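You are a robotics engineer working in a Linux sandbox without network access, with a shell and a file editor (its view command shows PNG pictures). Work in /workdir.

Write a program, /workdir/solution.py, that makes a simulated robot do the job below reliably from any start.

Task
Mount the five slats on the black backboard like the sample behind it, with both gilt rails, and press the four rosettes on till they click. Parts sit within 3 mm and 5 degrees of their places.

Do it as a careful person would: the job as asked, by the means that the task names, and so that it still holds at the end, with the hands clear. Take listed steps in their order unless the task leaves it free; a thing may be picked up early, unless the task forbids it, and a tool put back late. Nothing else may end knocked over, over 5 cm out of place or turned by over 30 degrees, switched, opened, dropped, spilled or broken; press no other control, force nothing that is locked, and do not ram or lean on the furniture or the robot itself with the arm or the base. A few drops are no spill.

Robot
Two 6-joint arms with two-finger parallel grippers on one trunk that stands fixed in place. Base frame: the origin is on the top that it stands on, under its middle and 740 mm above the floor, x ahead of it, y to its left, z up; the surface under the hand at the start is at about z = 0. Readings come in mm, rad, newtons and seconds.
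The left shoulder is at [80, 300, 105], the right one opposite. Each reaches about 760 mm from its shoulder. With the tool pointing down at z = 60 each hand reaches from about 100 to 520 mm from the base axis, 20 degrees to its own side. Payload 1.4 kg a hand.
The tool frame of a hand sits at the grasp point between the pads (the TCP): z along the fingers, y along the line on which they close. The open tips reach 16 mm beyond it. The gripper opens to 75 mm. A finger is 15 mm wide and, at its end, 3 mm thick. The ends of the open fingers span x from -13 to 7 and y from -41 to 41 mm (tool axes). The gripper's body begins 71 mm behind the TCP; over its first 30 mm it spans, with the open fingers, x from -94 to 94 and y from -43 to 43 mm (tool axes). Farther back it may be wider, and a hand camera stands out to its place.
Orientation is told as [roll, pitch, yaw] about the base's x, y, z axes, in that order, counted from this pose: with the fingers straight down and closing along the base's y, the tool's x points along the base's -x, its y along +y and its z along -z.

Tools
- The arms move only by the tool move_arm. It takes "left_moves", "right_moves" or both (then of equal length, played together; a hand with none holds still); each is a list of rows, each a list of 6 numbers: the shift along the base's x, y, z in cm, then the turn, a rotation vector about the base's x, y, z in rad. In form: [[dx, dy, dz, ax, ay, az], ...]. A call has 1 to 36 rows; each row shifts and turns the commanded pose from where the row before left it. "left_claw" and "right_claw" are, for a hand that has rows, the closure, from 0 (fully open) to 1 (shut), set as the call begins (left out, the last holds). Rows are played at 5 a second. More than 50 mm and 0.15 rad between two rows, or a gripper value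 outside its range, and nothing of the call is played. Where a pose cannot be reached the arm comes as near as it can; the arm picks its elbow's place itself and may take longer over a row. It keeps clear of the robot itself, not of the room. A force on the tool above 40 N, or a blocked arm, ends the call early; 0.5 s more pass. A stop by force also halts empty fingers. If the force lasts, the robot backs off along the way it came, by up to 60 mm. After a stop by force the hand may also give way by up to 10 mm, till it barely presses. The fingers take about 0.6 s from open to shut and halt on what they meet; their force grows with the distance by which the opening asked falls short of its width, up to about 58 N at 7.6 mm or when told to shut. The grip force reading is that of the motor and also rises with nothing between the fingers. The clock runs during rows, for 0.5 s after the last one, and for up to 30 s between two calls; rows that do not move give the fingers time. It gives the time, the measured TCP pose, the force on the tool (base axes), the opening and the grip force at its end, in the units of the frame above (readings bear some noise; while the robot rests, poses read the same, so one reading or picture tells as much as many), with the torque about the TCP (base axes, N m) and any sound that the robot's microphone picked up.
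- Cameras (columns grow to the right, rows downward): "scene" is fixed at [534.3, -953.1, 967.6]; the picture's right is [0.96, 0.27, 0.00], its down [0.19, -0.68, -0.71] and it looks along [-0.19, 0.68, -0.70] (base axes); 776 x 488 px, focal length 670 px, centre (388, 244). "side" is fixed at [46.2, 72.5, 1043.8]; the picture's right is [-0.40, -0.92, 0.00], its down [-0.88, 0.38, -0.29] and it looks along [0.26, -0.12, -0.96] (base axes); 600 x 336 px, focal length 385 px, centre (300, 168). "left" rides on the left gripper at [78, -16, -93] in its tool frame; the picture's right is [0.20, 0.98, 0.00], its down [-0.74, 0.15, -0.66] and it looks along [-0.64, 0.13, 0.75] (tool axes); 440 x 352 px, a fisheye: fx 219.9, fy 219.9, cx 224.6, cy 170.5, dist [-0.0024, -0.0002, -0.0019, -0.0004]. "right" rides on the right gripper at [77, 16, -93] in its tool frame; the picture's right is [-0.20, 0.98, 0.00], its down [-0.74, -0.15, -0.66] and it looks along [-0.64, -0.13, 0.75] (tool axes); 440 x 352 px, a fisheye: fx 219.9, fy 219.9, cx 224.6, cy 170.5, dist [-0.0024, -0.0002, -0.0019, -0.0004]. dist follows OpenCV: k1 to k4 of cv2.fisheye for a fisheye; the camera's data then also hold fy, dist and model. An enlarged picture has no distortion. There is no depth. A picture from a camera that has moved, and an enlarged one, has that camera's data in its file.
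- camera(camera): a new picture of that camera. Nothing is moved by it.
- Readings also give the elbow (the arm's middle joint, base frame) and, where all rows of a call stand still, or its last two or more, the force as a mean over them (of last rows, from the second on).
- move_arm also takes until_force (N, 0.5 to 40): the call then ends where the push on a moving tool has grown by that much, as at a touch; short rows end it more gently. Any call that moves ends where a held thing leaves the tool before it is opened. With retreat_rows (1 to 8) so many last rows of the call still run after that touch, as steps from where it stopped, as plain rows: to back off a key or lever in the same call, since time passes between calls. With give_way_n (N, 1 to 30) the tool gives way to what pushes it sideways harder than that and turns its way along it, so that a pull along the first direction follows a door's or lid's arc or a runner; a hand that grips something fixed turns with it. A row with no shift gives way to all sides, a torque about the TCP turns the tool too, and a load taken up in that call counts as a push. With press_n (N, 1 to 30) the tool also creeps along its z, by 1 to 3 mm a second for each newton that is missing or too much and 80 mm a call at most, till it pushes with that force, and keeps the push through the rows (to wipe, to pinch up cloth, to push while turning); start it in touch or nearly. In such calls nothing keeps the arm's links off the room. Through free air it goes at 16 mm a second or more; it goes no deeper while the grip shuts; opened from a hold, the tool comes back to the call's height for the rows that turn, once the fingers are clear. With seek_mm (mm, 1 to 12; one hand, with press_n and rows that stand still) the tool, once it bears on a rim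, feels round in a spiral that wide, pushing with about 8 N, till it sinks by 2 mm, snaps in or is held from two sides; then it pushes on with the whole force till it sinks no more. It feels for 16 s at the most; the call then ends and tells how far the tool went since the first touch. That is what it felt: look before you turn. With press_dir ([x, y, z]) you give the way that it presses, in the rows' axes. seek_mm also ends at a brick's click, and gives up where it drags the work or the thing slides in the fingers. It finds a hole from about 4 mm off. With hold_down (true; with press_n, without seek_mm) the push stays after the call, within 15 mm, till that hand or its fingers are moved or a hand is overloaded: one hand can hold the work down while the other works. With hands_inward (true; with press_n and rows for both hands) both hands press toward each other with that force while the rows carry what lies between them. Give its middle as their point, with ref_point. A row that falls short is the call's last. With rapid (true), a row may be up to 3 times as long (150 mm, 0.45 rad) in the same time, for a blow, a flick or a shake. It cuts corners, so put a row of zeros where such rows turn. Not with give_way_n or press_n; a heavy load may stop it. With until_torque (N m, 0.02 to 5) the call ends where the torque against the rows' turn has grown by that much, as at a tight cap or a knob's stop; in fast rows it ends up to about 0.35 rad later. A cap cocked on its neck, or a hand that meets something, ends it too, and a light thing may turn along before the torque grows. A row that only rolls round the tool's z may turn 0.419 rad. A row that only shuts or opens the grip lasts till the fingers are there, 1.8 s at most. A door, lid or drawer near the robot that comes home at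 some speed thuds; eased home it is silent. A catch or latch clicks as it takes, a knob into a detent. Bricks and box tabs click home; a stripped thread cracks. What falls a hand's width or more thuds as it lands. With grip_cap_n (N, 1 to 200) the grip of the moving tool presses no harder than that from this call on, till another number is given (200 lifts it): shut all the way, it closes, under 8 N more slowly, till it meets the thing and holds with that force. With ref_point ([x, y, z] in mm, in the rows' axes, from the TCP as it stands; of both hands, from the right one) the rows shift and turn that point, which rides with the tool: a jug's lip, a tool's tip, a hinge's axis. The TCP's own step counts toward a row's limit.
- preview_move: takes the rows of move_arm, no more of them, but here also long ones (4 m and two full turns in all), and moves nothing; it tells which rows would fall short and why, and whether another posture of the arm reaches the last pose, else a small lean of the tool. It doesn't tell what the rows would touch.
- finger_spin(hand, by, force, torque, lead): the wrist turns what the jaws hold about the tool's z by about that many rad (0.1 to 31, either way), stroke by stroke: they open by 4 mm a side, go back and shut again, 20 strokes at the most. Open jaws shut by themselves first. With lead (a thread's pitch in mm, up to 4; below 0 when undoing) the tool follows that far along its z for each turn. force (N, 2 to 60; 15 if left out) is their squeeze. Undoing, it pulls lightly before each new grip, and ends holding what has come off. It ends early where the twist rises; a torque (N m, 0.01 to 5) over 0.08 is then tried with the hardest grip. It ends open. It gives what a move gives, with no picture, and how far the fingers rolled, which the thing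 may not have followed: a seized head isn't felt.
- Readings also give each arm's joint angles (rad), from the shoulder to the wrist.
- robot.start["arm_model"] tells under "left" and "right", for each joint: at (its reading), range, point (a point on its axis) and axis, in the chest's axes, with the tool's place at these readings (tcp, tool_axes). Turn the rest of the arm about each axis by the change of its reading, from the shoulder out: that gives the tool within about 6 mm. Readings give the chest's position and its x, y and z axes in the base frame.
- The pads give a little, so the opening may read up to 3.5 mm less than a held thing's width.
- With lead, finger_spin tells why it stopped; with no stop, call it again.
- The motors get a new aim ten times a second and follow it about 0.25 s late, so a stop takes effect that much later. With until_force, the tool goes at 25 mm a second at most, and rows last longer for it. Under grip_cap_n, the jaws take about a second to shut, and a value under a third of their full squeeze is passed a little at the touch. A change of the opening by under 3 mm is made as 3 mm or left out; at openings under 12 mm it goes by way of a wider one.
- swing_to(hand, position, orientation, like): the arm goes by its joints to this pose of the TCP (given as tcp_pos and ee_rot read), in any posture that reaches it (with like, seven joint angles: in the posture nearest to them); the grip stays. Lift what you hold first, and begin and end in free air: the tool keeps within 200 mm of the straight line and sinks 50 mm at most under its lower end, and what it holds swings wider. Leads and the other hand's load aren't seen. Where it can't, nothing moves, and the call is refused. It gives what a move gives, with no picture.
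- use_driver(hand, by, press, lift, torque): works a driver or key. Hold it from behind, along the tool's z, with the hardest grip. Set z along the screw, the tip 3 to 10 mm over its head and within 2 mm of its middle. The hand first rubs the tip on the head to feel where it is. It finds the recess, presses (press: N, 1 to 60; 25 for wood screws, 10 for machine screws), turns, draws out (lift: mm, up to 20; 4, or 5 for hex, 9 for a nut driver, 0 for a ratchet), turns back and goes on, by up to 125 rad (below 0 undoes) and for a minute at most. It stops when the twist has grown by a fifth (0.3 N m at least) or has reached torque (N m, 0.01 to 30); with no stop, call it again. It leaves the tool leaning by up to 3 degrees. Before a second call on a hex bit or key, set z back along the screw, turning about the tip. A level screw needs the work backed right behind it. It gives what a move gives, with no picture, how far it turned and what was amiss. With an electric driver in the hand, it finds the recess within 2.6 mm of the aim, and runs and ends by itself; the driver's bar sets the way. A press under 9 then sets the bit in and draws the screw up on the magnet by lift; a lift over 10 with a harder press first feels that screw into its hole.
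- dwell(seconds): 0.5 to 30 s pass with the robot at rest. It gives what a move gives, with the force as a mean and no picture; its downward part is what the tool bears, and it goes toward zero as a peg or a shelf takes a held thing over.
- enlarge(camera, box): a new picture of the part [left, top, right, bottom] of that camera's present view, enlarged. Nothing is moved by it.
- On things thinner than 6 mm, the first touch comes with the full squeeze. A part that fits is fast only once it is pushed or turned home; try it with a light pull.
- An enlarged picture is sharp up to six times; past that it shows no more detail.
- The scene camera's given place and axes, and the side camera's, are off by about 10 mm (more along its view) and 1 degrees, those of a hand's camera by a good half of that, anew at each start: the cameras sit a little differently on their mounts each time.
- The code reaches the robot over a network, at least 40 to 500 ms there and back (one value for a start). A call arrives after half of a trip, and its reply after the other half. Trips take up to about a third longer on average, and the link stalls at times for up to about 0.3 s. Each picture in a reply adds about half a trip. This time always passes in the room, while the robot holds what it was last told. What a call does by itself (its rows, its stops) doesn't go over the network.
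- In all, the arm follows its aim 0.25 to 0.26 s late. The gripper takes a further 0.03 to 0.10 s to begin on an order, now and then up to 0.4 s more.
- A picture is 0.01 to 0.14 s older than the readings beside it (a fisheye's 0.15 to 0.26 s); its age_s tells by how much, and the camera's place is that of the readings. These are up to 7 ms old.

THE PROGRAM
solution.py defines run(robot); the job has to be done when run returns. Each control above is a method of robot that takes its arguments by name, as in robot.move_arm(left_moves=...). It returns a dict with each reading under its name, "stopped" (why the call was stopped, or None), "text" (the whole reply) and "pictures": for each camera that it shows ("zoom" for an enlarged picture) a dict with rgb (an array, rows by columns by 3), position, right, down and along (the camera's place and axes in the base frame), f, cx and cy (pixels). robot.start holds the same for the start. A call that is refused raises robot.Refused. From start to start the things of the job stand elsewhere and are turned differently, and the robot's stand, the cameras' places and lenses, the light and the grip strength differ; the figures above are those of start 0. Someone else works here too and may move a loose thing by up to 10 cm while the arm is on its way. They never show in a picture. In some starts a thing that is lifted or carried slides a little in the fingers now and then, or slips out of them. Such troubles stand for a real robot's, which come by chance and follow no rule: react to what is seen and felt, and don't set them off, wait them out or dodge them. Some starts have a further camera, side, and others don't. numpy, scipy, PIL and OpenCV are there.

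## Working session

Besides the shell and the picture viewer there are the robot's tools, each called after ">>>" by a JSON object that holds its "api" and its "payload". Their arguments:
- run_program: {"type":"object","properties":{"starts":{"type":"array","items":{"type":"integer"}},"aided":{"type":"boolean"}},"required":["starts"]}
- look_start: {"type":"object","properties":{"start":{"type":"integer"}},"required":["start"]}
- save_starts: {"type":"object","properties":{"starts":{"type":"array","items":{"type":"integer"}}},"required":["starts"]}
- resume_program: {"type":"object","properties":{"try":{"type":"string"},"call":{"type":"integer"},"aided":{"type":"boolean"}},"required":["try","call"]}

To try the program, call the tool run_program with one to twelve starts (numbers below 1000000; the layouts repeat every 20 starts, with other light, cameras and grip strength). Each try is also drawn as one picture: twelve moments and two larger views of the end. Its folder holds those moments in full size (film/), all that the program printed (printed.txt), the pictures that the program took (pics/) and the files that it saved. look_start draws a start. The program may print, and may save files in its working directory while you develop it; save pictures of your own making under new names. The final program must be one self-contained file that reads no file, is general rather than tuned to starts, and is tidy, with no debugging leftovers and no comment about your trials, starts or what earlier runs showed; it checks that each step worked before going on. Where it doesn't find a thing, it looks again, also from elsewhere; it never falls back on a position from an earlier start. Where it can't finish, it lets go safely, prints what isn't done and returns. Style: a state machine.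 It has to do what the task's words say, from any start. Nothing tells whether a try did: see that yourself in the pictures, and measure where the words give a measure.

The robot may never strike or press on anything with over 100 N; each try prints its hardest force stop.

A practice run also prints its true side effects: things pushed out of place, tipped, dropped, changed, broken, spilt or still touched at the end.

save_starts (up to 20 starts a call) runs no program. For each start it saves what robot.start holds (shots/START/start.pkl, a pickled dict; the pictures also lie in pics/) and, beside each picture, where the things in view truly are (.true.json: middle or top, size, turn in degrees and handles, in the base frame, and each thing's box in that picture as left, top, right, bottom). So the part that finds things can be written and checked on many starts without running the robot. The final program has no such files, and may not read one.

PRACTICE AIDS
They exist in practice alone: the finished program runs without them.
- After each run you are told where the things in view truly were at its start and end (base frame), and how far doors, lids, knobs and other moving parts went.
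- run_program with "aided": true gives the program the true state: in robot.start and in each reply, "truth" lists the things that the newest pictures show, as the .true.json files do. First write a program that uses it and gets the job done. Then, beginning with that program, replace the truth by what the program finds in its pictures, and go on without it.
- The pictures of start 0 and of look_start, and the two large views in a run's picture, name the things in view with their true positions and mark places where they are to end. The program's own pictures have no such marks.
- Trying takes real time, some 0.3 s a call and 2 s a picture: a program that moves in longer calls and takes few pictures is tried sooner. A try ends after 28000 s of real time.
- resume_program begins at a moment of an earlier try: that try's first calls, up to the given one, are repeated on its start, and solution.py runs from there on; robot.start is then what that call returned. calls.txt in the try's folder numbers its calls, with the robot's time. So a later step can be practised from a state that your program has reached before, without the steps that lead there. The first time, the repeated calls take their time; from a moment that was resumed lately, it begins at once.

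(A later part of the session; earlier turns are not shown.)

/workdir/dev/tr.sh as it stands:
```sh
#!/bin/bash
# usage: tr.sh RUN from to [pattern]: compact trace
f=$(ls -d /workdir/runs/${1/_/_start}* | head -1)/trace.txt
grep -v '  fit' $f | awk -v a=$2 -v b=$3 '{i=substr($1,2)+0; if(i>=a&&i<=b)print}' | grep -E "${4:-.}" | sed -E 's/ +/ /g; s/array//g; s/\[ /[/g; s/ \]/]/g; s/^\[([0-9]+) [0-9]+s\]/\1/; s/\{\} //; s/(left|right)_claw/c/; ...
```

```bash
cd /workdir && cat src/g_job.py | head -330
```

```text
# ----------------------------------------------------------------------------
# The job, as a state machine
# ----------------------------------------------------------------------------

class State(Enum):
    SURVEY = auto()
    CHOOSE = auto()
    SEARCH = auto()
    APPROACH = auto()
    GRASP = auto()
    CARRY = auto()
    ALIGN = auto()
    LOWER = auto()
    PRESS = auto()
    RELEASE = auto()
    INSPECT = auto()
    FINISH = auto()
    DONE = auto()


# Tool poses for the left arm, mirrored for the right: x, y, z, yaw and lean (degrees).
# The first two are in the robot's base frame, since the world frame is not yet known then.
BOARD_SEARCH = [(250, 20, 110, 0, 5), (280, -30, 100, 0, 5), (280, 100, 110, 0, 5), (200, 60, 110, 0, 5)]
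BESIDE_BOARD = (300, 300, 110, 0, 5)
CALIBRATION = [(0, 90, 110, 0, 5), (30, 30, 90, 30, 10), (0, 50, 100, -15, 28), (10, 20, 90, -50, 10),
               (0, 30, 105, -95, 12), (45, 60, 88, -118, 0), (55, 90, 90, -50, 0)]
SAMPLE_VIEWS = [(70, 50, 190, 0, 45), (20, 80, 200, -10, 45)]
TABLE_VIEWS = [(-105, 300, 105, 0, 0), (20, 290, 110, 0, 5), (130, 300, 110, 0, 5), (215, 300, 100, 0, 10)]
BOARD_VIEWS = [(0, 70, 110, 0, 5), (120, 110, 100, -10, 5), (-110, 60, 110, -40, 5)]
PARKING = (0, 410, 105, 10, 5)

# Searches for a part: the doubt along and about its axes, and how far its edges are looked for.
LYING = (np.array([15, 15, 2.5, 0.012, 0.012, 0.2]), 10.0)
TUMBLED = (np.array([15, 15, 10, 0.2, 0.1, 0.2]), 14.0)
JUST_SEEN = (np.array([4, 4, 2.5, 0.012, 0.012, 0.05]), 4.5)
IN_FINGERS = (np.array([4, 2, 2.5, 0.04, 0.06, 0.05]), 4.5)
SLID = (np.array([12, 6, 8, 0.12, 0.2, 0.15]), 14.0)

HOVER = 4.5
MOST_TRIES = 14
MOST_LOWERINGS = 6


def station(arm, x, y, z, yaw, lean):
    return tool_pose([x, arm.side * y, z], arm.side * np.radians(yaw), np.radians(lean))


def hole_misses(shape, frame, target):
    """How far the holes lie from their places at the most: sideways, and too high."""
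    misses = apply(frame, shape.holes) - apply(target, shape.holes)
    return norm(misses[:, :2], axis=1).max(), misses[:, 2].max()


def likeliest_offset(failures):
    """Where a part most likely goes onto its pins, given the offsets at which it came down on them."""
    offsets = grid(*[np.arange(-3, 3.1, 0.25)] * 2, [0])
    odds = np.exp(-norm(offsets, axis=1) ** 2 / 2)
    for failure in failures:
        odds *= 1.02 - np.exp(-(norm((offsets - failure)[:, :2], axis=1) / 1.4) ** 4)
    return offsets[odds.argmax()]


def without_spin(shape, frame, like):
    """A round part's pose without the turn that only tells where its ribs stand."""
    return frame @ flat_pose(0, 0, 0, yaw_of(inv(frame) @ like)) if shape.pressed else frame


class Job:
    def __init__(self, robot):
        self.robot = robot
        self.arms = [Arm(robot, "left"), Arm(robot, "right")]
        self.parked = set(self.arms)
        self.scene = Scene()
        self.unchecked = []
        self.part = None
        self.transfer = None
        self.landing = None
        self.failed_offsets = []

    @property
    def arm(self):
        return self.transfer.arm

    def run(self):
        state = State.SURVEY
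        while state is not State.DONE:
            try:
                state = getattr(self, state.name.lower())()
            except self.robot.Refused as refusal:
                print(f"The robot refused a call: {refusal}")
                state = State.DONE if state is State.FINISH else State.FINISH

    # Moving and looking

    def travel(self, arm, goal, **options):
        """Takes the tool through free air to the goal, with the other arm out of the way."""
        for other in self.arms:
            if other is not arm:
                self.park(other)
        self.parked.discard(arm)
        return self.rise(arm) and arm.move(*way_out(goal, self.scene)[::-1], goal, **options)

    def rise(self, arm):
        """Takes the tool up into free air; gives whether it got there."""
        for _ in range(3):
            if arm.tool[2, 3] > TRAVEL_HEIGHT - 8 and arm.tool[0, 3] < self.scene.sample[0, 3] - CLEAR_OF_SAMPLE + 8:
                return True
            arm.move(*way_out(arm.tool, self.scene))
        return arm.tool[2, 3] > TRAVEL_HEIGHT - 20

    def park(self, arm):
        if arm not in self.parked and self.rise(arm) and arm.move(station(arm, *PARKING)):
            self.parked.add(arm)

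    def view_from(self, arm, place):
        self.travel(arm, station(arm, *place), opening=Gripper.full_opening)
        return View(arm, self.scene)

    def close_look(self, view, guess, *searches):
        """Measures the current part in a view, with enlarged pictures where they help."""
        for points in self.part.shape.details:
            view.zoom(apply(guess, points))
        return view.measure(self.part, guess, *searches)

    def note_place(self, part, found):
        """Notes where a part was measured, and whether that is home on a seat."""
        shape, seats = part.shape, self.scene.free_seats(part) if part.clicked or not part.shape.pressed else []
        part.pose, part.seat = without_spin(shape, found, part.pose), None
        for seat, turn in itertools.product(seats, shape.turns):
            aside, above = hole_misses(shape, found, seat @ flat_pose(0, 0, 0, turn))
            if aside < 5.0 and abs(above) < 4.0:
                part.pose, part.seat = flat_pose(*seat[:3, 3], yaw_of(found)), seat

    # Getting to know the arms and the scene

    def calibrate(self, arm):
        """Finds the backboard with the arm's camera and calibrates the arm on it."""
        for place in BOARD_SEARCH:
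            arm.move(station(arm, *place), settle=True, opening=Gripper.full_opening)
            view = View(arm, self.scene)
            if view.find_backboard(reach=500.0):
                break
        else:
            arm.move(station(arm, *BESIDE_BOARD))
            return False
        drift = view.tool @ inv(arm.tool)
        turn = flat_pose(0, 0, 0, yaw_of(drift))
        arm.base = pose((view.tool[:3, 3] - apply(turn, arm.tool[:3, 3])) * [1, 1, 0]) @ turn
        arm.calibrate(view.camera)
        for place in CALIBRATION:
            arm.move(station(arm, *place), settle=True)
            view = View(arm, self.scene)
            arm.pictures.append(view.pictures[0])
            if view.find_backboard(reach=30.0):
                arm.calibrate(view.camera)
        self.parked.discard(arm)
        return len(arm.sightings) >= 4

    def survey(self):
        table, order = TableMap(self.scene), None
        for arm in self.arms:
            arm.set_opening(Gripper.full_opening)
        for arm in self.arms:
            if not self.calibrate(arm):
                print(f"The {arm.hand} hand's camera could not find the backboard.")
                return State.FINISH
            for place in SAMPLE_VIEWS:
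                order = order or self.view_from(arm, place).read_sample()
            for place in TABLE_VIEWS[::-1]:
                table.add(self.view_from(arm, place))
            self.park(arm)
        if order is None:
            print("The sample could not be read.")
            return State.FINISH
        slats = [Part(Slat(colour), [seat]) for colour, seat in zip(order, Backboard.slat_seats())]
        # The outer slats come first: they may have to change hands on the bare board.
        self.scene.parts = (sorted(slats, key=lambda slat: -abs(slat.seats[0][1, 3]))
                            + [Part(Rail(), Backboard.rail_seats()) for _ in range(2)]
                            + [Part(Rosette(), Backboard.rosette_seats()) for _ in range(4)])
        for part in self.scene.parts:
            part.pose, _ = table.find(part)
        return State.CHOOSE

    # Fetching a part

    def choose(self):
        """Picks the next part, layer by layer, and plans its transfer."""
        waiting = [part for part in self.scene.parts if part.seat is None]
        layer = [part for part in waiting if type(part.shape) is type(waiting[0].shape)]
        if self.unchecked and not any(type(part.shape) is type(self.unchecked[0].shape) for part in layer):
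            return State.INSPECT
        hopeful = [part for part in layer if part.tries < MOST_TRIES]
        if not hopeful:
            return State.FINISH
        # A part that gives trouble waits till its fellows are out of the way.
        self.part = min(hopeful, key=lambda part: part.tries // 5)
        self.part.tries += 1
        self.transfer = self.part.pose is not None and Planner(self.arms, self.scene, self.part).next_transfer()
        return State.APPROACH if self.transfer else State.SEARCH

    def search(self):
        """Looks for the part anew, first near where it was last known to be."""
        part, table = self.part, TableMap(self.scene)
        near = np.zeros(3) if part.pose is None else part.pose[:3, 3]
        part.pose = None
        places = sorted(itertools.product(self.arms, TABLE_VIEWS + BOARD_VIEWS),
                        key=lambda each: norm(station(each[0], *each[1])[:3, 3] + [40, 0, 0] - near))
        at_hand = [View(arm, self.scene) for arm in self.arms if arm not in self.parked]
        for view in itertools.chain(at_hand, itertools.starmap(self.view_from, places)):
            table.add(view)
            found, likeness = table.find(part)
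            if likeness > 0.6:
                break
        part.pose = found
        return State.CHOOSE

    def approach(self):
        """Measures the part from just above it, and checks that the planned grasp still fits."""
        part, arm, grasp = self.part, self.arm, self.transfer.grasp
        if not self.travel(arm, backed_off(part.pose @ grasp.pose, 30.0), opening=part.shape.width + 2 * FINGER_ROOM):
            part.failed_grasps[grasp] += 1
            return State.CHOOSE
        view = View(arm, self.scene)
        if Backboard.slab.distance(part.pose[None, :3, 3])[0] < 30.0:
            view.register()
        found = self.close_look(view, part.pose, LYING, TUMBLED)
        if found is None:
            part.false_places.append(part.pose)
            return State.SEARCH
        self.note_place(part, found)
        moved, _ = hole_misses(part.shape, part.pose, self.transfer.source)
        cost = Planner(self.arms, self.scene, part).taking_cost(arm, grasp, levelled(part.pose))
        return State.GRASP if part.seat is None and moved < 15.0 and cost < self.transfer.cost + 5.0 else State.CHOOSE

    def grasp(self):
        part, arm, grasp = self.part, self.arm, self.transfer.grasp.pose
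        goals = [raised(part.pose @ grasp, 10.0), part.pose @ grasp]
        for _ in range(3):
            if not arm.descend(*goals, stride=8.0):
                return self.grasp_failed()
            found = self.close_look(View(arm, self.scene), part.pose, JUST_SEEN, LYING)
            if found is None:
                return self.grasp_failed()
            part.pose = without_spin(part.shape, found, part.pose)
            goals = [part.pose @ grasp]
            if (np.abs(goals[0] - arm.tool)[:3, 3] < [1.8, 1.8, 2.5]).all():
                break
        arm.grip = inv(arm.tool) @ part.pose
        arm.grip[1, 3] = 0.0
        arm.set_opening(0.0)
        if not self.holds_part():
            arm.set_opening(part.shape.width + 2 * FINGER_ROOM)
            return self.grasp_failed()
        arm.held, part.clicked, self.failed_offsets = part, False, []
        self.transfer.source = part.pose
        return State.CARRY

    def grasp_failed(self):
        self.arm.back_up()
        self.part.failed_grasps[self.transfer.grasp] += 1
        return State.CHOOSE

    def holds_part(self):
        return -5.0 < self.arm.opening - self.part.shape.width < 3.0

    # Mounting it

    def look_at_held_part(self):
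        """A view from the carrying hand, and whether the part could be measured in the fingers."""
        arm, view = self.arm, View(self.arm, self.scene)
        guess = view.tool @ arm.grip
        found = self.close_look(view, guess, IN_FINGERS, SLID)
        if found is not None:
            arm.grip = inv(view.tool) @ without_spin(self.part.shape, found, guess)
        view.register()
        return view, found is not None

    def part_lost(self):
        arm = self.arm
        self.part.pose, arm.held = arm.tool @ arm.grip, None
        return State.SEARCH

    def take_back(self):
        """Gives the transfer up: the part is laid down where it was taken from."""
        self.part.failed_grasps[self.transfer.grasp] += 1
        self.transfer = replace(self.transfer, target=self.transfer.source, seat=None)
        return State.CARRY

    def carry(self):
        arm, transfer = self.arm, self.transfer
        tool = transfer.target @ inv(arm.grip)
        above = backed_off(tool, 30.0) if transfer.seat is None else raised(tool, TRAVEL_HEIGHT - tool[2, 3])
        arrived = any(self.holds_part() and self.travel(arm, above, settle=True) for _ in range(2))
        if not self.holds_part():
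            return self.part_lost()
        return State.ALIGN if arrived or transfer.target is transfer.source else self.take_back()

    def align(self):
        """Steers the part, as it sits in the fingers, to just above its target."""
        arm, shape, transfer = self.arm, self.part.shape, self.transfer
        target = pose(likeliest_offset(self.failed_offsets)) @ transfer.target
        hover = raised(target, HOVER + (shape.plunge if transfer.seat is not None else 6.0))
        for tolerance in (0.8, 0.8, 1.0, 1.3, 1.6, 2.0):
            view, seen = self.look_at_held_part()
            if not seen and transfer.seat is not None:
                return self.take_back()
            self.landing = view.aim(target @ inv(arm.grip))
            aside, above = hole_misses(shape, view.tool @ arm.grip, hover)
            if aside < tolerance * (1 if transfer.seat is not None else 3) and abs(above) < 3.0:
                break
            arm.move(view.aim(hover @ inv(arm.grip)), stride=15.0, settle=True)
            if not self.holds_part():
                return self.part_lost()
        return State.LOWER

    def lower(self):
        """Lowers the part, and checks that it has gone onto its pins."""
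        arm, shape, transfer = self.arm, self.part.shape, self.transfer
        arm.clicked = False
        if transfer.seat is not None and shape.pressed:
            arm.feel_in(12)
            down = arm.clicked
        else:
            down = arm.descend(raised(self.landing, -1.0), stride=3.0) and transfer.seat is None
        if not self.holds_part():
            arm.back_up()
            return self.part_lost()
        if down or transfer.target is transfer.source:
```

```bash
cd /workdir && cat src/g_job.py | tail -n +331
```

```text
            return State.RELEASE
        if transfer.seat is None:
            arm.back_up()
            return self.take_back()
        view, _ = self.look_at_held_part()
        found = view.tool @ arm.grip
        aside, above = hole_misses(shape, found, transfer.target)
        if aside < 4.0 and above < shape.plunge - 3.5:
            return State.PRESS if shape.pressed else State.RELEASE
        arm.back_up()
        self.failed_offsets.append((found - transfer.target)[:3, 3])
        return State.ALIGN if len(self.failed_offsets) < MOST_LOWERINGS else self.take_back()

    def press(self):
        self.arm.press_home()
        return State.RELEASE

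    def let_go(self):
        arm = self.arm
        arm.set_opening(self.part.shape.width + 8.0)
        arm.held = None
        way = [raised(arm.tool, 10.0), backed_off(arm.tool, 28.0)]
        arm.move(*way, stride=10.0)

    def release(self):
        """Lets the part go, and checks from above how it has come to rest."""
        part = self.part
        self.let_go()
        part.pose, part.clicked = self.transfer.target, self.arm.clicked
        view = View(self.arm, self.scene)
        view.register()
        found = self.close_look(view, part.pose, JUST_SEEN, LYING, TUMBLED)
        if found is None:
            return State.SEARCH
        self.note_place(part, found)
        if part.seat is not None:
            self.unchecked.append(part)
        return State.CHOOSE

    # Ending

    def inspect(self):
        """Checks a finished layer once more; a part that has left its seat is fetched anew."""
        for arm, place in itertools.product(self.arms, BOARD_VIEWS[:2]):
            if self.unchecked:
                view = self.view_from(arm, place)
                view.register()
                self.unchecked = [part for part in self.unchecked if not self.still_home(view, part)]
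        for part in self.unchecked:
            part.seat = None
        self.unchecked = []
        return State.CHOOSE

    def still_home(self, view, part):
        found = view.measure(part, part.pose, JUST_SEEN)
        return found is not None and np.abs(hole_misses(part.shape, found, part.pose)).max() < 3.0

    def finish(self):
        if self.transfer and self.arm.held:
            self.travel(self.arm, backed_off(self.transfer.source @ inv(self.arm.grip), 30.0))
            self.arm.descend(self.transfer.source @ inv(self.arm.grip), stride=5.0)
            self.let_go()
        for arm in self.arms:
            self.park(arm)
        if not self.scene.parts:
            print("Not done: nothing is mounted.")
        for part in self.scene.parts:
            if part.seat is None:
                print(f"Not done: a {part.shape.name} is not mounted.")
        return State.DONE


def run(robot):
    Job(robot).run()
```

```bash
cd /workdir && dev/sum.sh 019_13 | cut -c1-220; W=190 dev/tr.sh 019_13 180 275; ls runs/019_start13/ov | sed -n 1,400p | tr '\n' ' '
```

```text
 SURVEY [red, blue, purple, green, orange] [243.08 -1.17 0. 0. 0. -0.08] f87 f91 f84 f79 f80 f97 f88 f99 f99 f98 f86
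56 red R(-97,-297 y0 l-0)->(0,-81 y0)~ c0.3: Ap G C Al.. Lo Re
72 red L(8,-81 y0 l20)->(0,108 y0) c2.2: Ap G C Al... Lo. Re!
91 orange L(-86,291 y0 l-0)->(0,-108 y0) c6.2: Ap G C Al... Lo. Re!
109 blue L(32,213 y0 l-0)->(0,54 y0) c3.5: Ap G C Al..... Lo. Re!
133 green L(11,363 y0 l-0)->(0,-54 y0) c3.1: Ap G C Al.... Lo. Re!
153 purple R(3,-225 y0 l10)->(0,0 y0) c5.6: Ap G C Al... Lo. Re!
175 INSPECT.....
179 gilt R(200,-283 y87 l10)->(-48,0 y90) c1.0: Ap G?
193 gilt R(199,-279 y87 l21)->(-48,0 y90) c2.0: Ap G
204 gilt R(196,-307 y87 l1)->(-48,0 y90) c2.6: Ap G C Al...... Lo. Al... Lo. Re
273 gilt L(-48,62 y-90 l-1)->(-48,0 y-90) c0.1: Ap G C Al.... Lo. Re!
310 gilt L(219,264 y-90 l10)->(48,0 y-90) c3.0: Ap G C Al...... Lo. Re!
353 INSPECT..
356 rosette L(150,294 y0 l-0)->(48,148 y0) c0.0: Ap G C Al.... Lo<snap> Re!
388 rosette R(262,-310 y0 l20)->(48,-148 y0) c2.1: Ap G C Al.. Lo<snap> Re!
408 rosette R(284,-231 y15 l20)->(-48,-148 y0) c7.9: Ap G C Al..... Lo<snap> Re!
439 rosette L(321,217 y-60 l44)->(110,235 y-0)~ c4.4: Ap G C Al.r. Lo Re
459 rosette L(113,236 y60 l-0)->(-48,148 y0) c0.0: Ap G C Al.. Lo<snap> Re!
482 INSPECT?.?..??.??
491 rosette L(-48,148 y-10 l-0)->(-48,148 y0) c0.0: Ap!
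495 FINISH end 1079s
180 mv l 14 [297.9, 504.1, 101.2] w 75.0 F [-2.2, -1.8, -1.2] 
181 mv r 24 {'c': 0.6} [499.3, -194.4, 53.1] w 27.0 F [-4.3, -1.0, -1.1] 
184 measure gilt rail [201.4 -213.7 -3.1 -0.3 -0.5 86.5] d [6.4 2.1 -3.1 -0.3 -0.5 -0.4] paint 99 sup [68, 66]
184 note gilt rail loose
184 GRASP gilt rail
185 mv r 25 [492.3, -182.6, 18.1] w 27.0 F [1.2, 0.3, 2.5] 
188 measure gilt rail [202.4 -213.7 -6.0 -0.5 -1.1 86.9] d [-0.0 -0.9 -2.8 -0.1 -0.5 0.4] paint 99 sup [59, 59]
189 mv r 20 [492.7, -183.0, 17.5] w 27.2 F [-2.8, -0.6, 3.4] 
192 measure gilt rail None d None paint None sup [71, 71]
193 mv r 9 [495.2, -190.5, 48.6] w 27.0 F [-5.2, -1.0, -1.6] 
193 CHOOSE gilt rail
193 plan gilt rail ('right', 'pick', ([198.8, -278.6, 10.6]), ([87.1, 21.1, -0.5]), 'to', ([-47.5, 0. , 32. , 0. , 0. , 90.]), ([90., 20., 0.]), True, 2.0)
193 APPROACH gilt rail
194 mv r 7 [435.6, -192.3, 86.1] w 27.0 F [3.3, 0.9, 0.8] 
195 mv r 9 {'c': 0.6} [494.4, -194.7, 48.5] w 27.0 F [1.5, 0.4, 0.7] 
198 measure gilt rail [202.5 -213.9 -6.4 -0.5 -1.2 86.8] d [-0.1 -0.0 -0.4 -0.0 -0.1 -0.1] paint 99 sup [74]
198 note gilt rail loose
198 GRASP gilt rail
199 mv r 25 [497.6, -186.1, 18.2] w 27.2 F [-0.8, -0.6, 3.5] 
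202 measure gilt rail [201.1 -215.4 -6.2 -0.5 -1.0 87.1] d [-1.6 1.3 0.3 0.0 0.1 0.3] paint 99 sup [72]
203 mv r 20 [497.6, -186.6, 18.1] w 27.0 F [0.3, -0.4, 4.4] 
204 mv r 9 [493.8, -193.4, 40.9] w 27.0 F [-1.4, 0.2, -1.4] 
204 CHOOSE gilt rail
204 plan gilt rail ('right', 'pick', ([196.4, -306.7 , 11.1]), ([87.1, 1.0, -0.5]), 'to', ([-47.5, 0. , 32. , 0. , 0. , 90.]), ([90., -0., 0.]), True, 2.6)
204 APPROACH gilt rail
205 mv r 7 [436.1, -193.8, 91.2] w 27.0 F [4.0, 0.3, 0.8] 
206 mv r 11 {'c': 0.6} [491.9, -212.6, 48.4] w 27.0 F [0.2, -0.0, 0.3] 
209 measure gilt rail [201.5 -223.2 -4.5 -0.5 -0.5 86.7] d [-7.6 -0.8 1.7 -0.0 0.5 -0.4] paint 99 sup [80]
209 note gilt rail loose
209 GRASP gilt rail
210 mv r 25 [493.0, -222.9, 17.2] w 27.2 F [-1.6, -0.2, 2.8] 
213 measure gilt rail [202.0 -222.7 -4.9 -0.6 -0.7 86.6] d [0.5 -0.4 -0.4 -0.0 -0.2 -0.0] paint 99 sup [72]
214 mv r 20 [493.4, -222.4, 16.9] w 27.2 F [-0.0, 0.1, 3.7] 
217 measure gilt rail [202.0 -222.8 -4.8 -0.6 -0.7 86.6] d [-0.0 0.0 0.1 -0.0 -0.0 0.0] paint 99 sup [74]
218 mv r 20 [493.6, -222.5, 16.5] w 27.0 F [1.3, 0.9, 6.2] 
221 measure gilt rail [201.7 -222.2 -5.0 -0.6 -0.9 86.6] d [0.5 0.3 -0.1 -0.0 -0.1 0.] paint 99 sup [74]
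222 mv r 3 {'c': 1.0} [490.0, -222.7, 16.1] w 15.0 F [-0.8, 0.5, 5.8] 
222 CARRY gilt rail
223 mv r 7 [439.4, -221.9, 71.0] w 15.0 F [3.8, 0.5, -0.1] 
224 mv r 5 [434.3, -223.0, 85.6] w 15.0 F [-0.4, -0.3, -1.6] 
225 mv r 32 [242.6, 2.6, 95.2] w 15.0 F [-0.3, -0.7, -0.5] 
225 ALIGN gilt rail
228 measure gilt rail [-48.4 0.7 71.8 -3.8 -0.1 89.9] d [0.4 -1.7 0.1 -3.8 0.2 -0.0] paint 99 sup [79]
228 register True 95 [0.0 -0.3 0.5] [0.0 0.0 0.0]
228 misses [-1.0 0.4 14.5 -1.1 0.4 15.6]
229 mv r 20 [245.0, 3.0, 79.0] w 15.0 F [-0.9, -1.4, -1.3] 
232 measure gilt rail [-47.3 0.3 55.3 -0.8 0.4 89.9] d [-0.1 -0.3 0.3 -0.7 0.1 -0.0] paint 99 sup [71]
232 register True 95 [0.2 0.4 0.5] [0.1 -0.0 0.0]
232 misses [0.2 0.8 -0.5 0.5 0.8 -2.3]
233 mv r 20 [244.7, 0.7, 80.3] w 15.0 F [0.4, 0.7, 0.2] 
236 measure gilt rail [-47.9 -2.8 57.8 -1.0 1.4 89.7] d [-1.5 -0.0 0.6 -1.2 1.2 -0.1] paint 99 sup [75]
236 register True 94 [0.9 -0.7 0.5] [0.0 0.0 -0.1]
236 misses [-0.3 -3.4 4.4 1.7 -3.5 -2.5]
237 mv r 20 [246.7, 4.5, 78.7] w 15.0 F [-0.4, -0.8, -0.4] 
240 measure gilt rail [-46.5 2.4 59.2 -0.4 -1.8 90.2] d [1.5 0.2 0.7 -0.2 -1.6 0.2] paint 99 sup [75]
240 register True 97 [0.6 -0.2 0.6] [0.1 0.1 -0.0]
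240 misses [2.1 2.3 -2.3 1.0 2.1 7.7]
241 mv r 20 [244.1, 3.9, 78.7] w 15.0 F [0.9, 1.2, 0.3] 
244 measure gilt rail [-49.9 -0.1 60.5 5.2 0.6 90.0] d [-1.5 1.3 3.5 5.5 0.6 -0.0] paint 98 sup [67, 75]
244 register True 94 [-0.0 0.3 0.0] [0.1 0.0 -0.0]
244 misses [-2.3 0.1 4.7 -2.6 0.1 1.8]
245 mv r 20 [244.6, 3.7, 72.4] w 15.0 F [0.7, 1.5, -0.4] 
248 measure gilt rail [-48.0 -1.1 54.3 -0.5 0.5 89.9] d [-0.0 -0.0 0.0 -0.7 0.3 -0.0] paint 99 sup [71]
248 register True 95 [-0.2 0.6 0.2] [0.0 0.0 0.0]
248 misses [-1.0 -0.4 -1.4 -0.7 -0.4 -4.0]
248 LOWER gilt rail
249 mv r 28 [245.4, 4.1, 51.5] w 15.0 F [-0.1, -0.6, -0.6] 
252 measure gilt rail [-48.6 0.7 43.3 -3.4 -5.3 90.8] d [1.4 1.1 8.9 -3.2 -5.4 0.9] paint 99 sup [64, 71]
252 register True 77 [-0.0 0.6 0.4] [0.1 0.1 0.1]
252 misses [1.0 2.0 -2.1 -3.8 0.6 26.2]
253 mv r 11 [244.7, 3.5, 70.4] w 15.0 F [-0.5, -1.4, -1.8] 
253 ALIGN gilt rail
256 measure gilt rail [-49.6 0.6 61.3 -5.4 -4.5 91.1] d [-0.0 0.0 0.5 -1.6 0.3 0.1] paint 98 sup [74]
256 register True 95 [0.6 0.4 0.5] [0.1 0.0 -0.1]
256 misses [1.2 1.5 -7.4 -3.9 0.5 16.8]
257 mv r 21 [245.2, 3.6, 76.6] w 15.0 F [-1.1, -1.4, -0.7] 
260 measure gilt rail [-48.6 -0.9 52.6 5.2 4.4 89.8] d [-2.1 -0.2 -8.8 5.6 4.6 -0.5] paint 97 sup [69, 72]
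260 register True 95 [-0.2 1.1 0.4] [0.2 -0.1 -0.]
260 misses [-1.8 0.7 6.7 -0.9 -0.0 -14.8]
261 mv r 21 [245.9, 2.5, 72.4] w 15.0 F [-1.0, -1.4, -1.3] 
264 measure gilt rail [-46.7 -2.0 54.7 -0.1 0.5 89.6] d [-0.0 -0.1 0.0 -0.8 0.1 -0.0] paint 99 sup [70]
264 register True 95 [-0.7 1.5 0.2] [0.2 0.0 0.1]
264 misses [-0.7 -0.4 -1.4 0.3 -0.4 -2.8]
264 LOWER gilt rail
265 mv r 28 [246.4, 3.7, 51.0] w 15.0 F [0.9, 2.0, 1.5] 
268 measure gilt rail [-46.5 -0.7 34.7 -1.0 -0.3 89.8] d [0. -0.0 0.3 -0.6 -0.1 -0.0] paint 99 sup [65, 63]
268 register True 81 [-0.4 0.8 0.7] [0.1 0.2 0.1]
268 misses [0.2 0.1 2.3 0.1 0.1 5.0]
268 RELEASE gilt rail
269 mv r 3 {'c': 0.6} [247.3, 3.0, 51.3] w 23.9 F [-0.6, -0.8, 0.2] 
270 mv r 6 [247.0, 1.7, 73.8] w 23.9 F [-0.4, -0.7, -2.2] 
271 register True 93 [-0.8 1.1 -0.0] [0.1 -0.0 -0.0]
273 measure gilt rail [-47.1 1.2 34.5 -3.7 -0.8 90.0] d [1.2 -0.3 2.5 -3.7 -0.8 0.0] paint 99 sup [69, 69, 72]
273 note gilt rail loose
273 CHOOSE gilt rail
273 plan gilt rail ('left', 'pick', ([-48.4, 61.9, 54.4]), ([-89.9, -0.8, 3.7]), 'to', ([-47.5, 0. , 32. , 0. , 0. , 90.]), ([-90., -0., 0.]), True, 0.1)
273 APPROACH gilt rail
274 mv r 5 [247.6, 2.9, 89.1] w 23.9 F [-0.3, -0.5, -1.4] 
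275 mv r 20 [298.3, -323.6, 109.5] w 23.9 F [-1.4, 0.4, -1.2] 
004_001.jpg 004_002.jpg 006_003.jpg 006_004.jpg 008_005.jpg 008_006.jpg 010_007.jpg 010_008.jpg 012_009.jpg 012_010.jpg 014_011.jpg 014_012.jpg 016_013.jpg 016_014.jpg 018_015.jpg 018_016.jpg 020_017.jpg 032_018.jpg 032_019.jpg 034_020.jpg 034_021.jpg 036_022.jpg 036_023.jpg 038_024.jpg 038_025.jpg 040_026.jpg 040_027.jpg 042_028.jpg 042_029.jpg 044_030.jpg 044_031.jpg 046_032.jpg 046_033.jpg 056_map.png 058_034.jpg 060_035.jpg 062_036.jpg 066_037.jpg 066_038.jpg 068_039.jpg 068_040.jpg 072_041.jpg 072_042.jpg 076_043.jpg 076_044.jpg 078_045.jpg 082_046.jpg 082_047.jpg 084_048.jpg 084_049.jpg 086_050.jpg 086_051.jpg 088_052.jpg 088_053.jpg 091_054.jpg 091_055.jpg 094_056.jpg 096_057.jpg 100_058.jpg 100_059.jpg 102_060.jpg 102_061.jpg 104_062.jpg 104_063.jpg 106_064.jpg 106_065.jpg 109_066.jpg 109_067.jpg 112_068.jpg 114_069.jpg 116_070.jpg 120_071.jpg 120_072.jpg 122_073.jpg 122_074.jpg 124_075.jpg 124_076.jpg 126_077.jpg 126_078.jpg 128_079.jpg 128_080.jpg 130_081.jpg 130_082.jpg 133_083.jpg 133_084.jpg 136_085.jpg 138_086.jpg 142_087.jpg 142_088.jpg 144_089.jpg 144_090.jpg 146_091.jpg 146_092.jpg 148_093.jpg 148_094.jpg 150_095.jpg 150_096.jpg 153_097.jpg 153_098.jpg 157_099.jpg 159_100.jpg 161_101.jpg 166_102.jpg 166_103.jpg 168_104.jpg 168_105.jpg 170_106.jpg 170_107.jpg 172_108.jpg 172_109.jpg 175_110.jpg 175_111.jpg 179_112.jpg 179_113.jpg 179_114.jpg 179_115.jpg 179_116.jpg 179_117.jpg 184_118.jpg 184_119.jpg 188_120.jpg 188_121.jpg 192_122.jpg 192_123.jpg 198_124.jpg 202_125.jpg 209_126.jpg 213_127.jpg 217_128.jpg 221_129.jpg 228_130.jpg 228_131.jpg 232_132.jpg 232_133.jpg 236_134.jpg 236_135.jpg 240_136.jpg 240_137.jpg 244_138.jpg 244_139.jpg 244_140.jpg 248_141.jpg 248_142.jpg 252_143.jpg 252_144.jpg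 252_145.jpg 256_146.jpg 256_147.jpg 260_148.jpg 260_149.jpg 260_150.jpg 264_151.jpg 264_152.jpg 268_153.jpg 268_154.jpg 268_155.jpg 271_156.jpg 273_157.jpg 273_158.jpg 273_159.jpg 277_160.jpg 279_161.jpg 279_162.jpg 283_163.jpg 283_164.jpg 289_165.jpg 289_166.jpg 293_167.jpg 293_168.jpg 297_169.jpg 297_170.jpg 301_171.jpg 301_172.jpg 305_173.jpg 305_174.jpg 305_175.jpg 308_176.jpg 310_177.jpg 314_178.jpg 318_179.jpg 324_180.jpg 324_181.jpg 328_182.jpg 328_183.jpg 328_184.jpg 332_185.jpg 332_186.jpg 332_187.jpg 336_188.jpg 336_189.jpg 336_190.jpg 340_191.jpg 340_192.jpg 340_193.jpg 344_194.jpg 344_195.jpg 344_196.jpg 348_197.jpg 348_198.jpg 348_199.jpg 351_200.jpg 353_201.jpg 356_202.jpg 356_203.jpg 356_204.jpg 359_205.jpg 359_206.jpg 359_207.jpg 362_208.jpg 362_209.jpg 362_210.jpg 365_211.jpg 365_212.jpg 365_213.jpg 368_214.jpg 368_215.jpg 368_216.jpg 374_217.jpg 374_218.jpg 374_219.jpg 374_220.jpg 377_221.jpg 377_222.jpg 377_223.jpg 377_224.jpg 380_225.jpg 380_226.jpg 380_227.jpg 380_228.jpg 383_229.jpg 383_230.jpg 383_231.jpg 383_232.jpg 387_233.jpg 388_234.jpg 388_235.jpg 388_236.jpg 392_237.jpg 392_238.jpg 392_239.jpg 395_240.jpg 395_241.jpg 395_242.jpg 400_243.jpg 400_244.jpg 400_245.jpg 400_246.jpg 403_247.jpg 403_248.jpg 403_249.jpg 403_250.jpg 407_251.jpg 408_252.jpg 408_253.jpg 408_254.jpg 411_255.jpg 411_256.jpg 411_257.jpg 414_258.jpg 414_259.jpg 414_260.jpg 417_261.jpg 417_262.jpg 417_263.jpg 422_264.jpg 422_265.jpg 422_266.jpg 422_267.jpg 425_268.jpg 425_269.jpg 425_270.jpg 425_271.jpg 428_272.jpg 428_273.jpg 428_274.jpg 428_275.jpg 431_276.jpg 431_277.jpg 431_278.jpg 431_279.jpg 434_280.jpg 434_281.jpg 434_282.jpg 434_283.jpg 438_284.jpg 439_285.jpg 439_286.jpg 439_287.jpg 443_288.jpg 443_289.jpg 443_290.jpg 446_291.jpg 446_292.jpg 446_293.jpg 451_294.jpg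 451_295.jpg 451_296.jpg 451_297.jpg 454_298.jpg 454_299.jpg 454_300.jpg 454_301.jpg 458_302.jpg 459_303.jpg 459_304.jpg 459_305.jpg 463_306.jpg 463_307.jpg 463_308.jpg 466_309.jpg 466_310.jpg 466_311.jpg 469_312.jpg 469_313.jpg 469_314.jpg 474_315.jpg 474_316.jpg 474_317.jpg 474_318.jpg 477_319.jpg 477_320.jpg 477_321.jpg 477_322.jpg 481_323.jpg 482_324.jpg 482_325.jpg 482_326.jpg 484_327.jpg 484_328.jpg 484_329.jpg 484_330.jpg 484_331.jpg 484_332.jpg 484_333.jpg 484_334.jpg 484_335.jpg 484_336.jpg 484_337.jpg 484_338.jpg 484_339.jpg 486_340.jpg 486_341.jpg 486_342.jpg 486_343.jpg 486_344.jpg 486_345.jpg 486_346.jpg 486_347.jpg 486_348.jpg 486_349.jpg 489_350.jpg 489_351.jpg 489_352.jpg 489_353.jpg 489_354.jpg 489_355.jpg 489_356.jpg 491_357.jpg 491_358.jpg 491_359.jpg 491_360.jpg 494_361.jpg 495_362.jpg 495_363.jpg 495_364.jpg 
```

```bash
cd /workdir && cat dev/hooks.py dev/off.py dev/build.sh dev/sum.sh dev/tr.sh tmp/m.py
```

```text
# ---- development hooks (not part of the final program) ----
import sys as _sys, pickle as _pk, os as _os, time as _time, traceback as _tb
np.set_printoptions(precision=2, suppress=True, linewidth=220)
_F = open('trace.txt', 'w'); _os.makedirs('ov', exist_ok=True)
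class _Log:
    def __init__(s, robot):
        s.r = robot; s.start = robot.start; s.items = [('start', {}, robot.start)]; s.Refused = robot.Refused; s.t = 0
    def __getattr__(s, n):
        def f(**k):
            r = getattr(s.r, n)(**k); s.items.append((n, k, r)); s.t = r.get('time_s', s.t)
            if n == 'move_arm':
                odd = [l for l in r['text'].split('\n') if not any(l.startswith(p) for p in ('time_s', 'left_', 'right_', 'chest', 'head pan', 'left joints allow', 'right joints allow'))]
                h = 'left' if 'left_moves' in k else 'right'
                _say('   mv', h[0], len(k[h + '_moves']), {a: b for a, b in k.items() if 'moves' not in a}, r[h + '_tcp_pos'], 'w', r[h + '_width'], 'F', r.get(h + '_mean force'), r['stopped'] or '', ' | '.join(odd))
            return r
        return f
_R = [None]
def _say(*a):
    print(f'[{len(_R[0].items) - 1} {_R[0].t:.0f}s]', *a, file=_F); _F.flush()
def _p(M): return None if M is None else np.r_[M[:3, 3], np.degrees(Rotation.from_matrix(M[:3, :3]).as_euler('xyz'))]
def _draw(p, o):
    sc = 2 if p.fisheye is not None else 1.6
    im = cv2.resize(np.clip(p.rgb * 1.2, 0, 255).astype('u1'), None, fx=sc, fy=sc, interpolation=cv2.INTER_CUBIC)
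    for u in p.project(o.points):
        if np.abs(u).max() < 3000: cv2.circle(im, tuple(np.round(((u + .5) * sc - .5) * 8).astype(int)), 7, (0, 255, 255), -1, cv2.LINE_AA, 3)
    return im
_fo = fit_outline; _n = [0]; _sup = []
def fit_outline(pictures, outline_for, *a, **k):
    f = _fo(pictures, outline_for, *a, **k); o = outline_for(f.pose).moved(f.pose); _n[0] += 1
    if len(o.points): cv2.imwrite(f'ov/{len(_R[0].items) - 1:03d}_{_n[0]:03d}.jpg', np.hstack([_draw(p, o)[:704] for p in pictures])[..., ::-1])
    _sup.append(int(100 * f.support)); _say('      fit', _n[0], round(f.support, 2), f.count); return f
def _wrap(cls, name, after):
    g = getattr(cls, name)
    def f(self, *a, **k):
        pre = getattr(self, 'tool', None) if cls is View else None
        n = len(_sup); r = g(self, *a, **k); self._k = len(_sup) - n; after(self, r, pre, *a); return r
    setattr(cls, name, f)
_wrap(View, 'measure', lambda s, r, pre, part, guess, *a: _say('    measure', part.shape.name, _p(r), 'd', None if r is None else _p(inv(guess) @ r), 'paint', None if r is None else int(100 * s.paint_match(part, r)), 'sup', _sup[len(_sup) - s._k:]))
_wrap(View, 'register', lambda s, r, pre, *a: _say('    register', r, _sup[-1], s.tool[:3, 3] - pre[:3, 3], np.degrees(rotation_vector(s.tool @ inv(pre)))))
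_wrap(View, 'find_backboard', lambda s, r, pre, *a: _say('    board', r, s.tool[:3, 3] - pre[:3, 3], np.degrees(rotation_vector(s.tool @ inv(pre)))))
_wrap(View, 'read_sample', lambda s, r, pre: _say('    sample', r, _p(s.scene.sample)))
_wrap(Arm, 'calibrate', lambda s, r, pre, *a: _say('    calib', np.std([twist_between(s.tool_at(q, s.errors) @ s.eye, c) * [1, 1, 1, 57, 57, 57] for q, c in s.sightings], axis=0), 'eye', s.eye[:3, 3] - s.told_eye[:3, 3], 'mount', s.errors[3, :3], 'base', _p(nudged(s.base, s.errors[2]))))
_wrap(TableMap, 'find', lambda s, r, pre, part: (_say('    find', part.shape.name, _p(r[0]), f'likeness={100*r[1]:.0f}'), cv2.imwrite(f'ov/{len(_R[0].items) - 1:03d}_map.png', s.colours[::-1, ::-1, ::-1].astype('u1'))))
_wrap(Job, 'note_place', lambda s, r, pre, part, f: _say('    note', part.shape.name, 'SEATED' if part.seat is not None else 'loose'))
_wrap(Planner, 'next_transfer', lambda s, r, pre: _say('    plan', s.part.shape.name, r and (r.arm.hand, 'pick', (s.part.pose @ r.grasp.pose)[:3, 3], np.degrees(tool_angles(s.part.pose @ r.grasp.pose)), 'to', _p(r.target), np.degrees(tool_angles(r.target @ r.grasp.pose)), r.seat is not None, round(float(r.cost), 1))))
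_hm = hole_misses
def hole_misses(*a):
    r = _hm(*a)
    if _sys._getframe(1).f_code.co_name in ('align', 'lower', 'still_home'): _say('    misses', (apply(a[1], a[0].holes) - apply(a[2], a[0].holes)).ravel())
    return r
for _s in State:
    if _s is not State.DONE:
        def _mk(name, g):
            def f(self):
                t = _time.process_time(); _say(name.upper(), self.part.shape.name if self.part else '')
                keep = [(a, a.robot) for a in self.arms]
                if name in _SAVE:
                    for a, _ in keep: a.robot = None
                    _pk.dump(_dump(self), open(f'job_{len(_R[0].items) - 1:03d}_{name}.pkl', 'wb'))
                    for a, r in keep: a.robot = r
                r = g(self)
                if _STOP(self, name, r): return State.DONE
                return r
            return f
        setattr(Job, _s.name.lower(), _mk(_s.name.lower(), getattr(Job, _s.name.lower())))
def _dump(job):
    return dict(arms=[{k: v for k, v in vars(a).items() if k in ('base', 'errors', 'eye', 'told_eye', 'sightings')} for a in job.arms], sample=job.scene.sample,
                parts=[(p.shape.name, p.seats, p.pose, p.seat) for p in job.scene.parts], start={k: v for k, v in _START[0].items() if k != 'pictures'})
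_SAVE = ('choose',); _START = [None]
def _STOP(job, name, nxt): return False
def run(robot):
    R = _R[0] = _Log(robot); _START[0] = robot.start
    try:
        if _RESUME:
            d = _pk.load(open(_RESUME, 'rb')); _START[0] = d['start']
            pics = _pk.load(open(_os.path.dirname(_RESUME) + '/start.pkl', 'rb'))
            R.start = pics; job = Job(R); job.parked = set()
            for a, v in zip(job.arms, d['arms']): vars(a).update(v); a.set_opening(a.opening); a.reading = R.items[-1][2]
            job.scene.sample = d['sample']
            job.scene.parts = [Part(Slat(n.split()[0]) if 'slat' in n else Rail() if 'rail' in n else Rosette(), *rest) for n, *rest in d['parts']]
            for p in job.scene.parts: p.clicked = p.shape.pressed and p.seat is not None
            _pk.dump(pics, open('start.pkl', 'wb'))
            state = State.CHOOSE
            while state is not State.DONE: state = getattr(job, state.name.lower())()
        else:
            _pk.dump(dict(robot.start), open('start.pkl', 'wb')); Job(R).run()
    except Exception:
        _say(_tb.format_exc()); print(_tb.format_exc())
    finally:
        _pk.dump(R.items, open('log.pkl', 'wb'))
_RESUME = None
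# offline helpers: rebuild views from a run's log
import pickle,glob,types,sys,time
for f in sorted(glob.glob('/workdir/src/[a-g]_*.py')): exec(open(f).read())
np.set_printoptions(precision=2,suppress=True,linewidth=220)
def rundir(run): return sorted(glob.glob('/workdir/runs/'+run.replace('_','_start')+'*'))[0]
class Replay:
    def __init__(s,run):
        s.dir=rundir(run);s.L=pickle.load(open(s.dir+'/log.pkl','rb'));s.start=pickle.load(open(s.dir+'/start.pkl','rb'));s.i=0
    def camera(s,camera): return s.L[s.i][2]
    def enlarge(s,camera,box): s.i+=1;return s.L[s.i][2]
    def job(s,i=10**9):
        job=Job(s);fs=[f for f in sorted(glob.glob(s.dir+'/job_*.pkl'),key=lambda f:int(f.split('_')[-2])) if int(f.split('_')[-2])<=i]
        if fs:
            d=pickle.load(open(fs[-1],'rb'))
            for a,v in zip(job.arms,d['arms']): vars(a).update(v)
            job.scene.sample=d['sample']
            job.scene.parts=[Part(Slat(n.split()[0]) if 'slat' in n else Rail() if 'rail' in n else Rosette(),*rest) for n,*rest in d['parts']]
        return job
    def view(s,job,i):
        h=s.L[i][1]['camera'];a=job.arms[h=='right'];s.i=i
        a.reading=[r for n,k,r in s.L[:i] if h+'_tcp_pos' in r][-1]
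        return View(a,job.scene)
def P(M): return None if M is None else np.r_[M[:3,3],np.degrees(Rotation.from_matrix(M[:3,:3]).as_euler('xyz'))]
def draw(p,pts,sc=2,gain=1.2):
    im=cv2.resize(np.clip(p.rgb*gain,0,255).astype('u1'),None,fx=sc,fy=sc,interpolation=cv2.INTER_CUBIC)
    for u in p.project(pts):
        if np.abs(u).max()<3000: cv2.circle(im,tuple(np.round(((u+.5)*sc-.5)*8).astype(int)),7,(0,255,255),-1,cv2.LINE_AA,3)
    return im
#!/bin/bash
# usage: build.sh [final | 'extra python']
cd /workdir
if [ "$1" = final ]; then cat src/[a-g]_*.py > solution.py; else cat src/[a-g]_*.py dev/hooks.py > solution.py; printf '%s\n' "$1" >> solution.py; fi
python -m py_compile solution.py && wc -l solution.py
#!/bin/bash
# usage: sum.sh RUN : one line per transfer
f=$(ls -d /workdir/runs/${1/_/_start}* | head -1)/trace.txt
python - $f <<'P'
import sys,re
out=[];cur=''
for l in open(sys.argv[1]):
    m=re.match(r'\[(\d+) (\d+)s\] (.*)',l.rstrip())
    if not m: out.append(l.rstrip()); continue
    i,t,s=m.groups(); s=re.sub(r'\s+',' ',s.replace('array','')).strip()
    w=s.split(' ')[0]
    if w=='CHOOSE':
        out.append(cur);cur=f'{i}'
    elif w=='plan':
        n=re.findall(r'-?\d+\.?\d*',s)
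        name=s.split(' ')[1]
        cur+=f' {name} NONE' if 'None' in s else f" {name} {'L' if 'left' in s else 'R'}({float(n[0]):.0f},{float(n[1]):.0f} y{float(n[3]):.0f} l{float(n[4]):.0f})->({float(n[6]):.0f},{float(n[7]):.0f} y{float(n[12]):.0f}){'' if 'True' in s else '~'} c{n[-1]}:"
    elif w.isupper(): cur+=' '+{'APPROACH':'Ap','GRASP':'G','CARRY':'C','ALIGN':'Al','LOWER':'Lo','PRESS':'Pr','RELEASE':'Re'}.get(w,w)
    elif w=='note': cur+='!' if 'SEATED' in s else ''
    elif w=='find': cur+=' f'+s.split('=')[-1]
    elif w=='measure' and 'None' in s: cur+='?'
    elif w=='register' and 'False' in s: cur+='r'
    elif w=='board' and 'False' in s: cur+=' B?'
    elif w=='sample': cur+=' '+s[7:].replace("'",'')
    elif w=='misses': cur+='.'
    elif w=='mv':
        h=re.findall(r'heard: ([a-z, ]+)',s)
        if h: cur+='<'+h[0].strip()+'>'
        if re.search('stopped|reach|short',s) and 'sank' not in s: cur+='{'+s[s.rfind(']')+1:][:90]+'}' if 'first touch' not in s else '{'+s[s.find('first touch')+12:][:110]+'}'
    elif w=='Traceback': out.append(s)
out.append(cur+f' end {t}s');print('\n'.join(o for o in out if o))
P
#!/bin/bash
# usage: tr.sh RUN from to [pattern]: compact trace
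f=$(ls -d /workdir/runs/${1/_/_start}* | head -1)/trace.txt
grep -v '  fit' $f | awk -v a=$2 -v b=$3 '{i=substr($1,2)+0; if(i>=a&&i<=b)print}' | grep -E "${4:-.}" | sed -E 's/ +/ /g; s/array//g; s/\[ /[/g; s/ \]/]/g; s/^\[([0-9]+) [0-9]+s\]/\1/; s/\{\} //; s/(left|right)_claw/c/; s/([0-9]\.[0-9])[0-9]+/\1/g; s/stops so far.*N//' | cut -c1-${W:-170}
import sys,cv2,numpy as np
# usage: m.py out cols scale files...
out=sys.argv[1];cols=int(sys.argv[2]);sc=float(sys.argv[3]);g=[cv2.imread(f) for f in sys.argv[4:]]
g=[cv2.resize(i,None,fx=sc,fy=sc,interpolation=cv2.INTER_AREA if sc<1 else cv2.INTER_CUBIC) for i in g]
H=max(i.shape[0] for i in g);W=max(i.shape[1] for i in g);R=(len(g)+cols-1)//cols
o=np.zeros((R*H,cols*W,3),np.uint8)
for j,i in enumerate(g):
    i=i.copy();cv2.putText(i,sys.argv[4+j].split('/')[-1][:-4],(3,14),0,0.5,(0,255,255),1)
    o[j//cols*H:j//cols*H+i.shape[0],j%cols*W:j%cols*W+i.shape[1]]=i
cv2.imwrite(out,o)
```

```bash
cd /workdir && cd runs/019_start13/ov && python ../../../tmp/m.py /workdir/tmp/a.png 1 0.75 236_134.jpg 240_136.jpg 248_141.jpg
```

```text
(no output)
```

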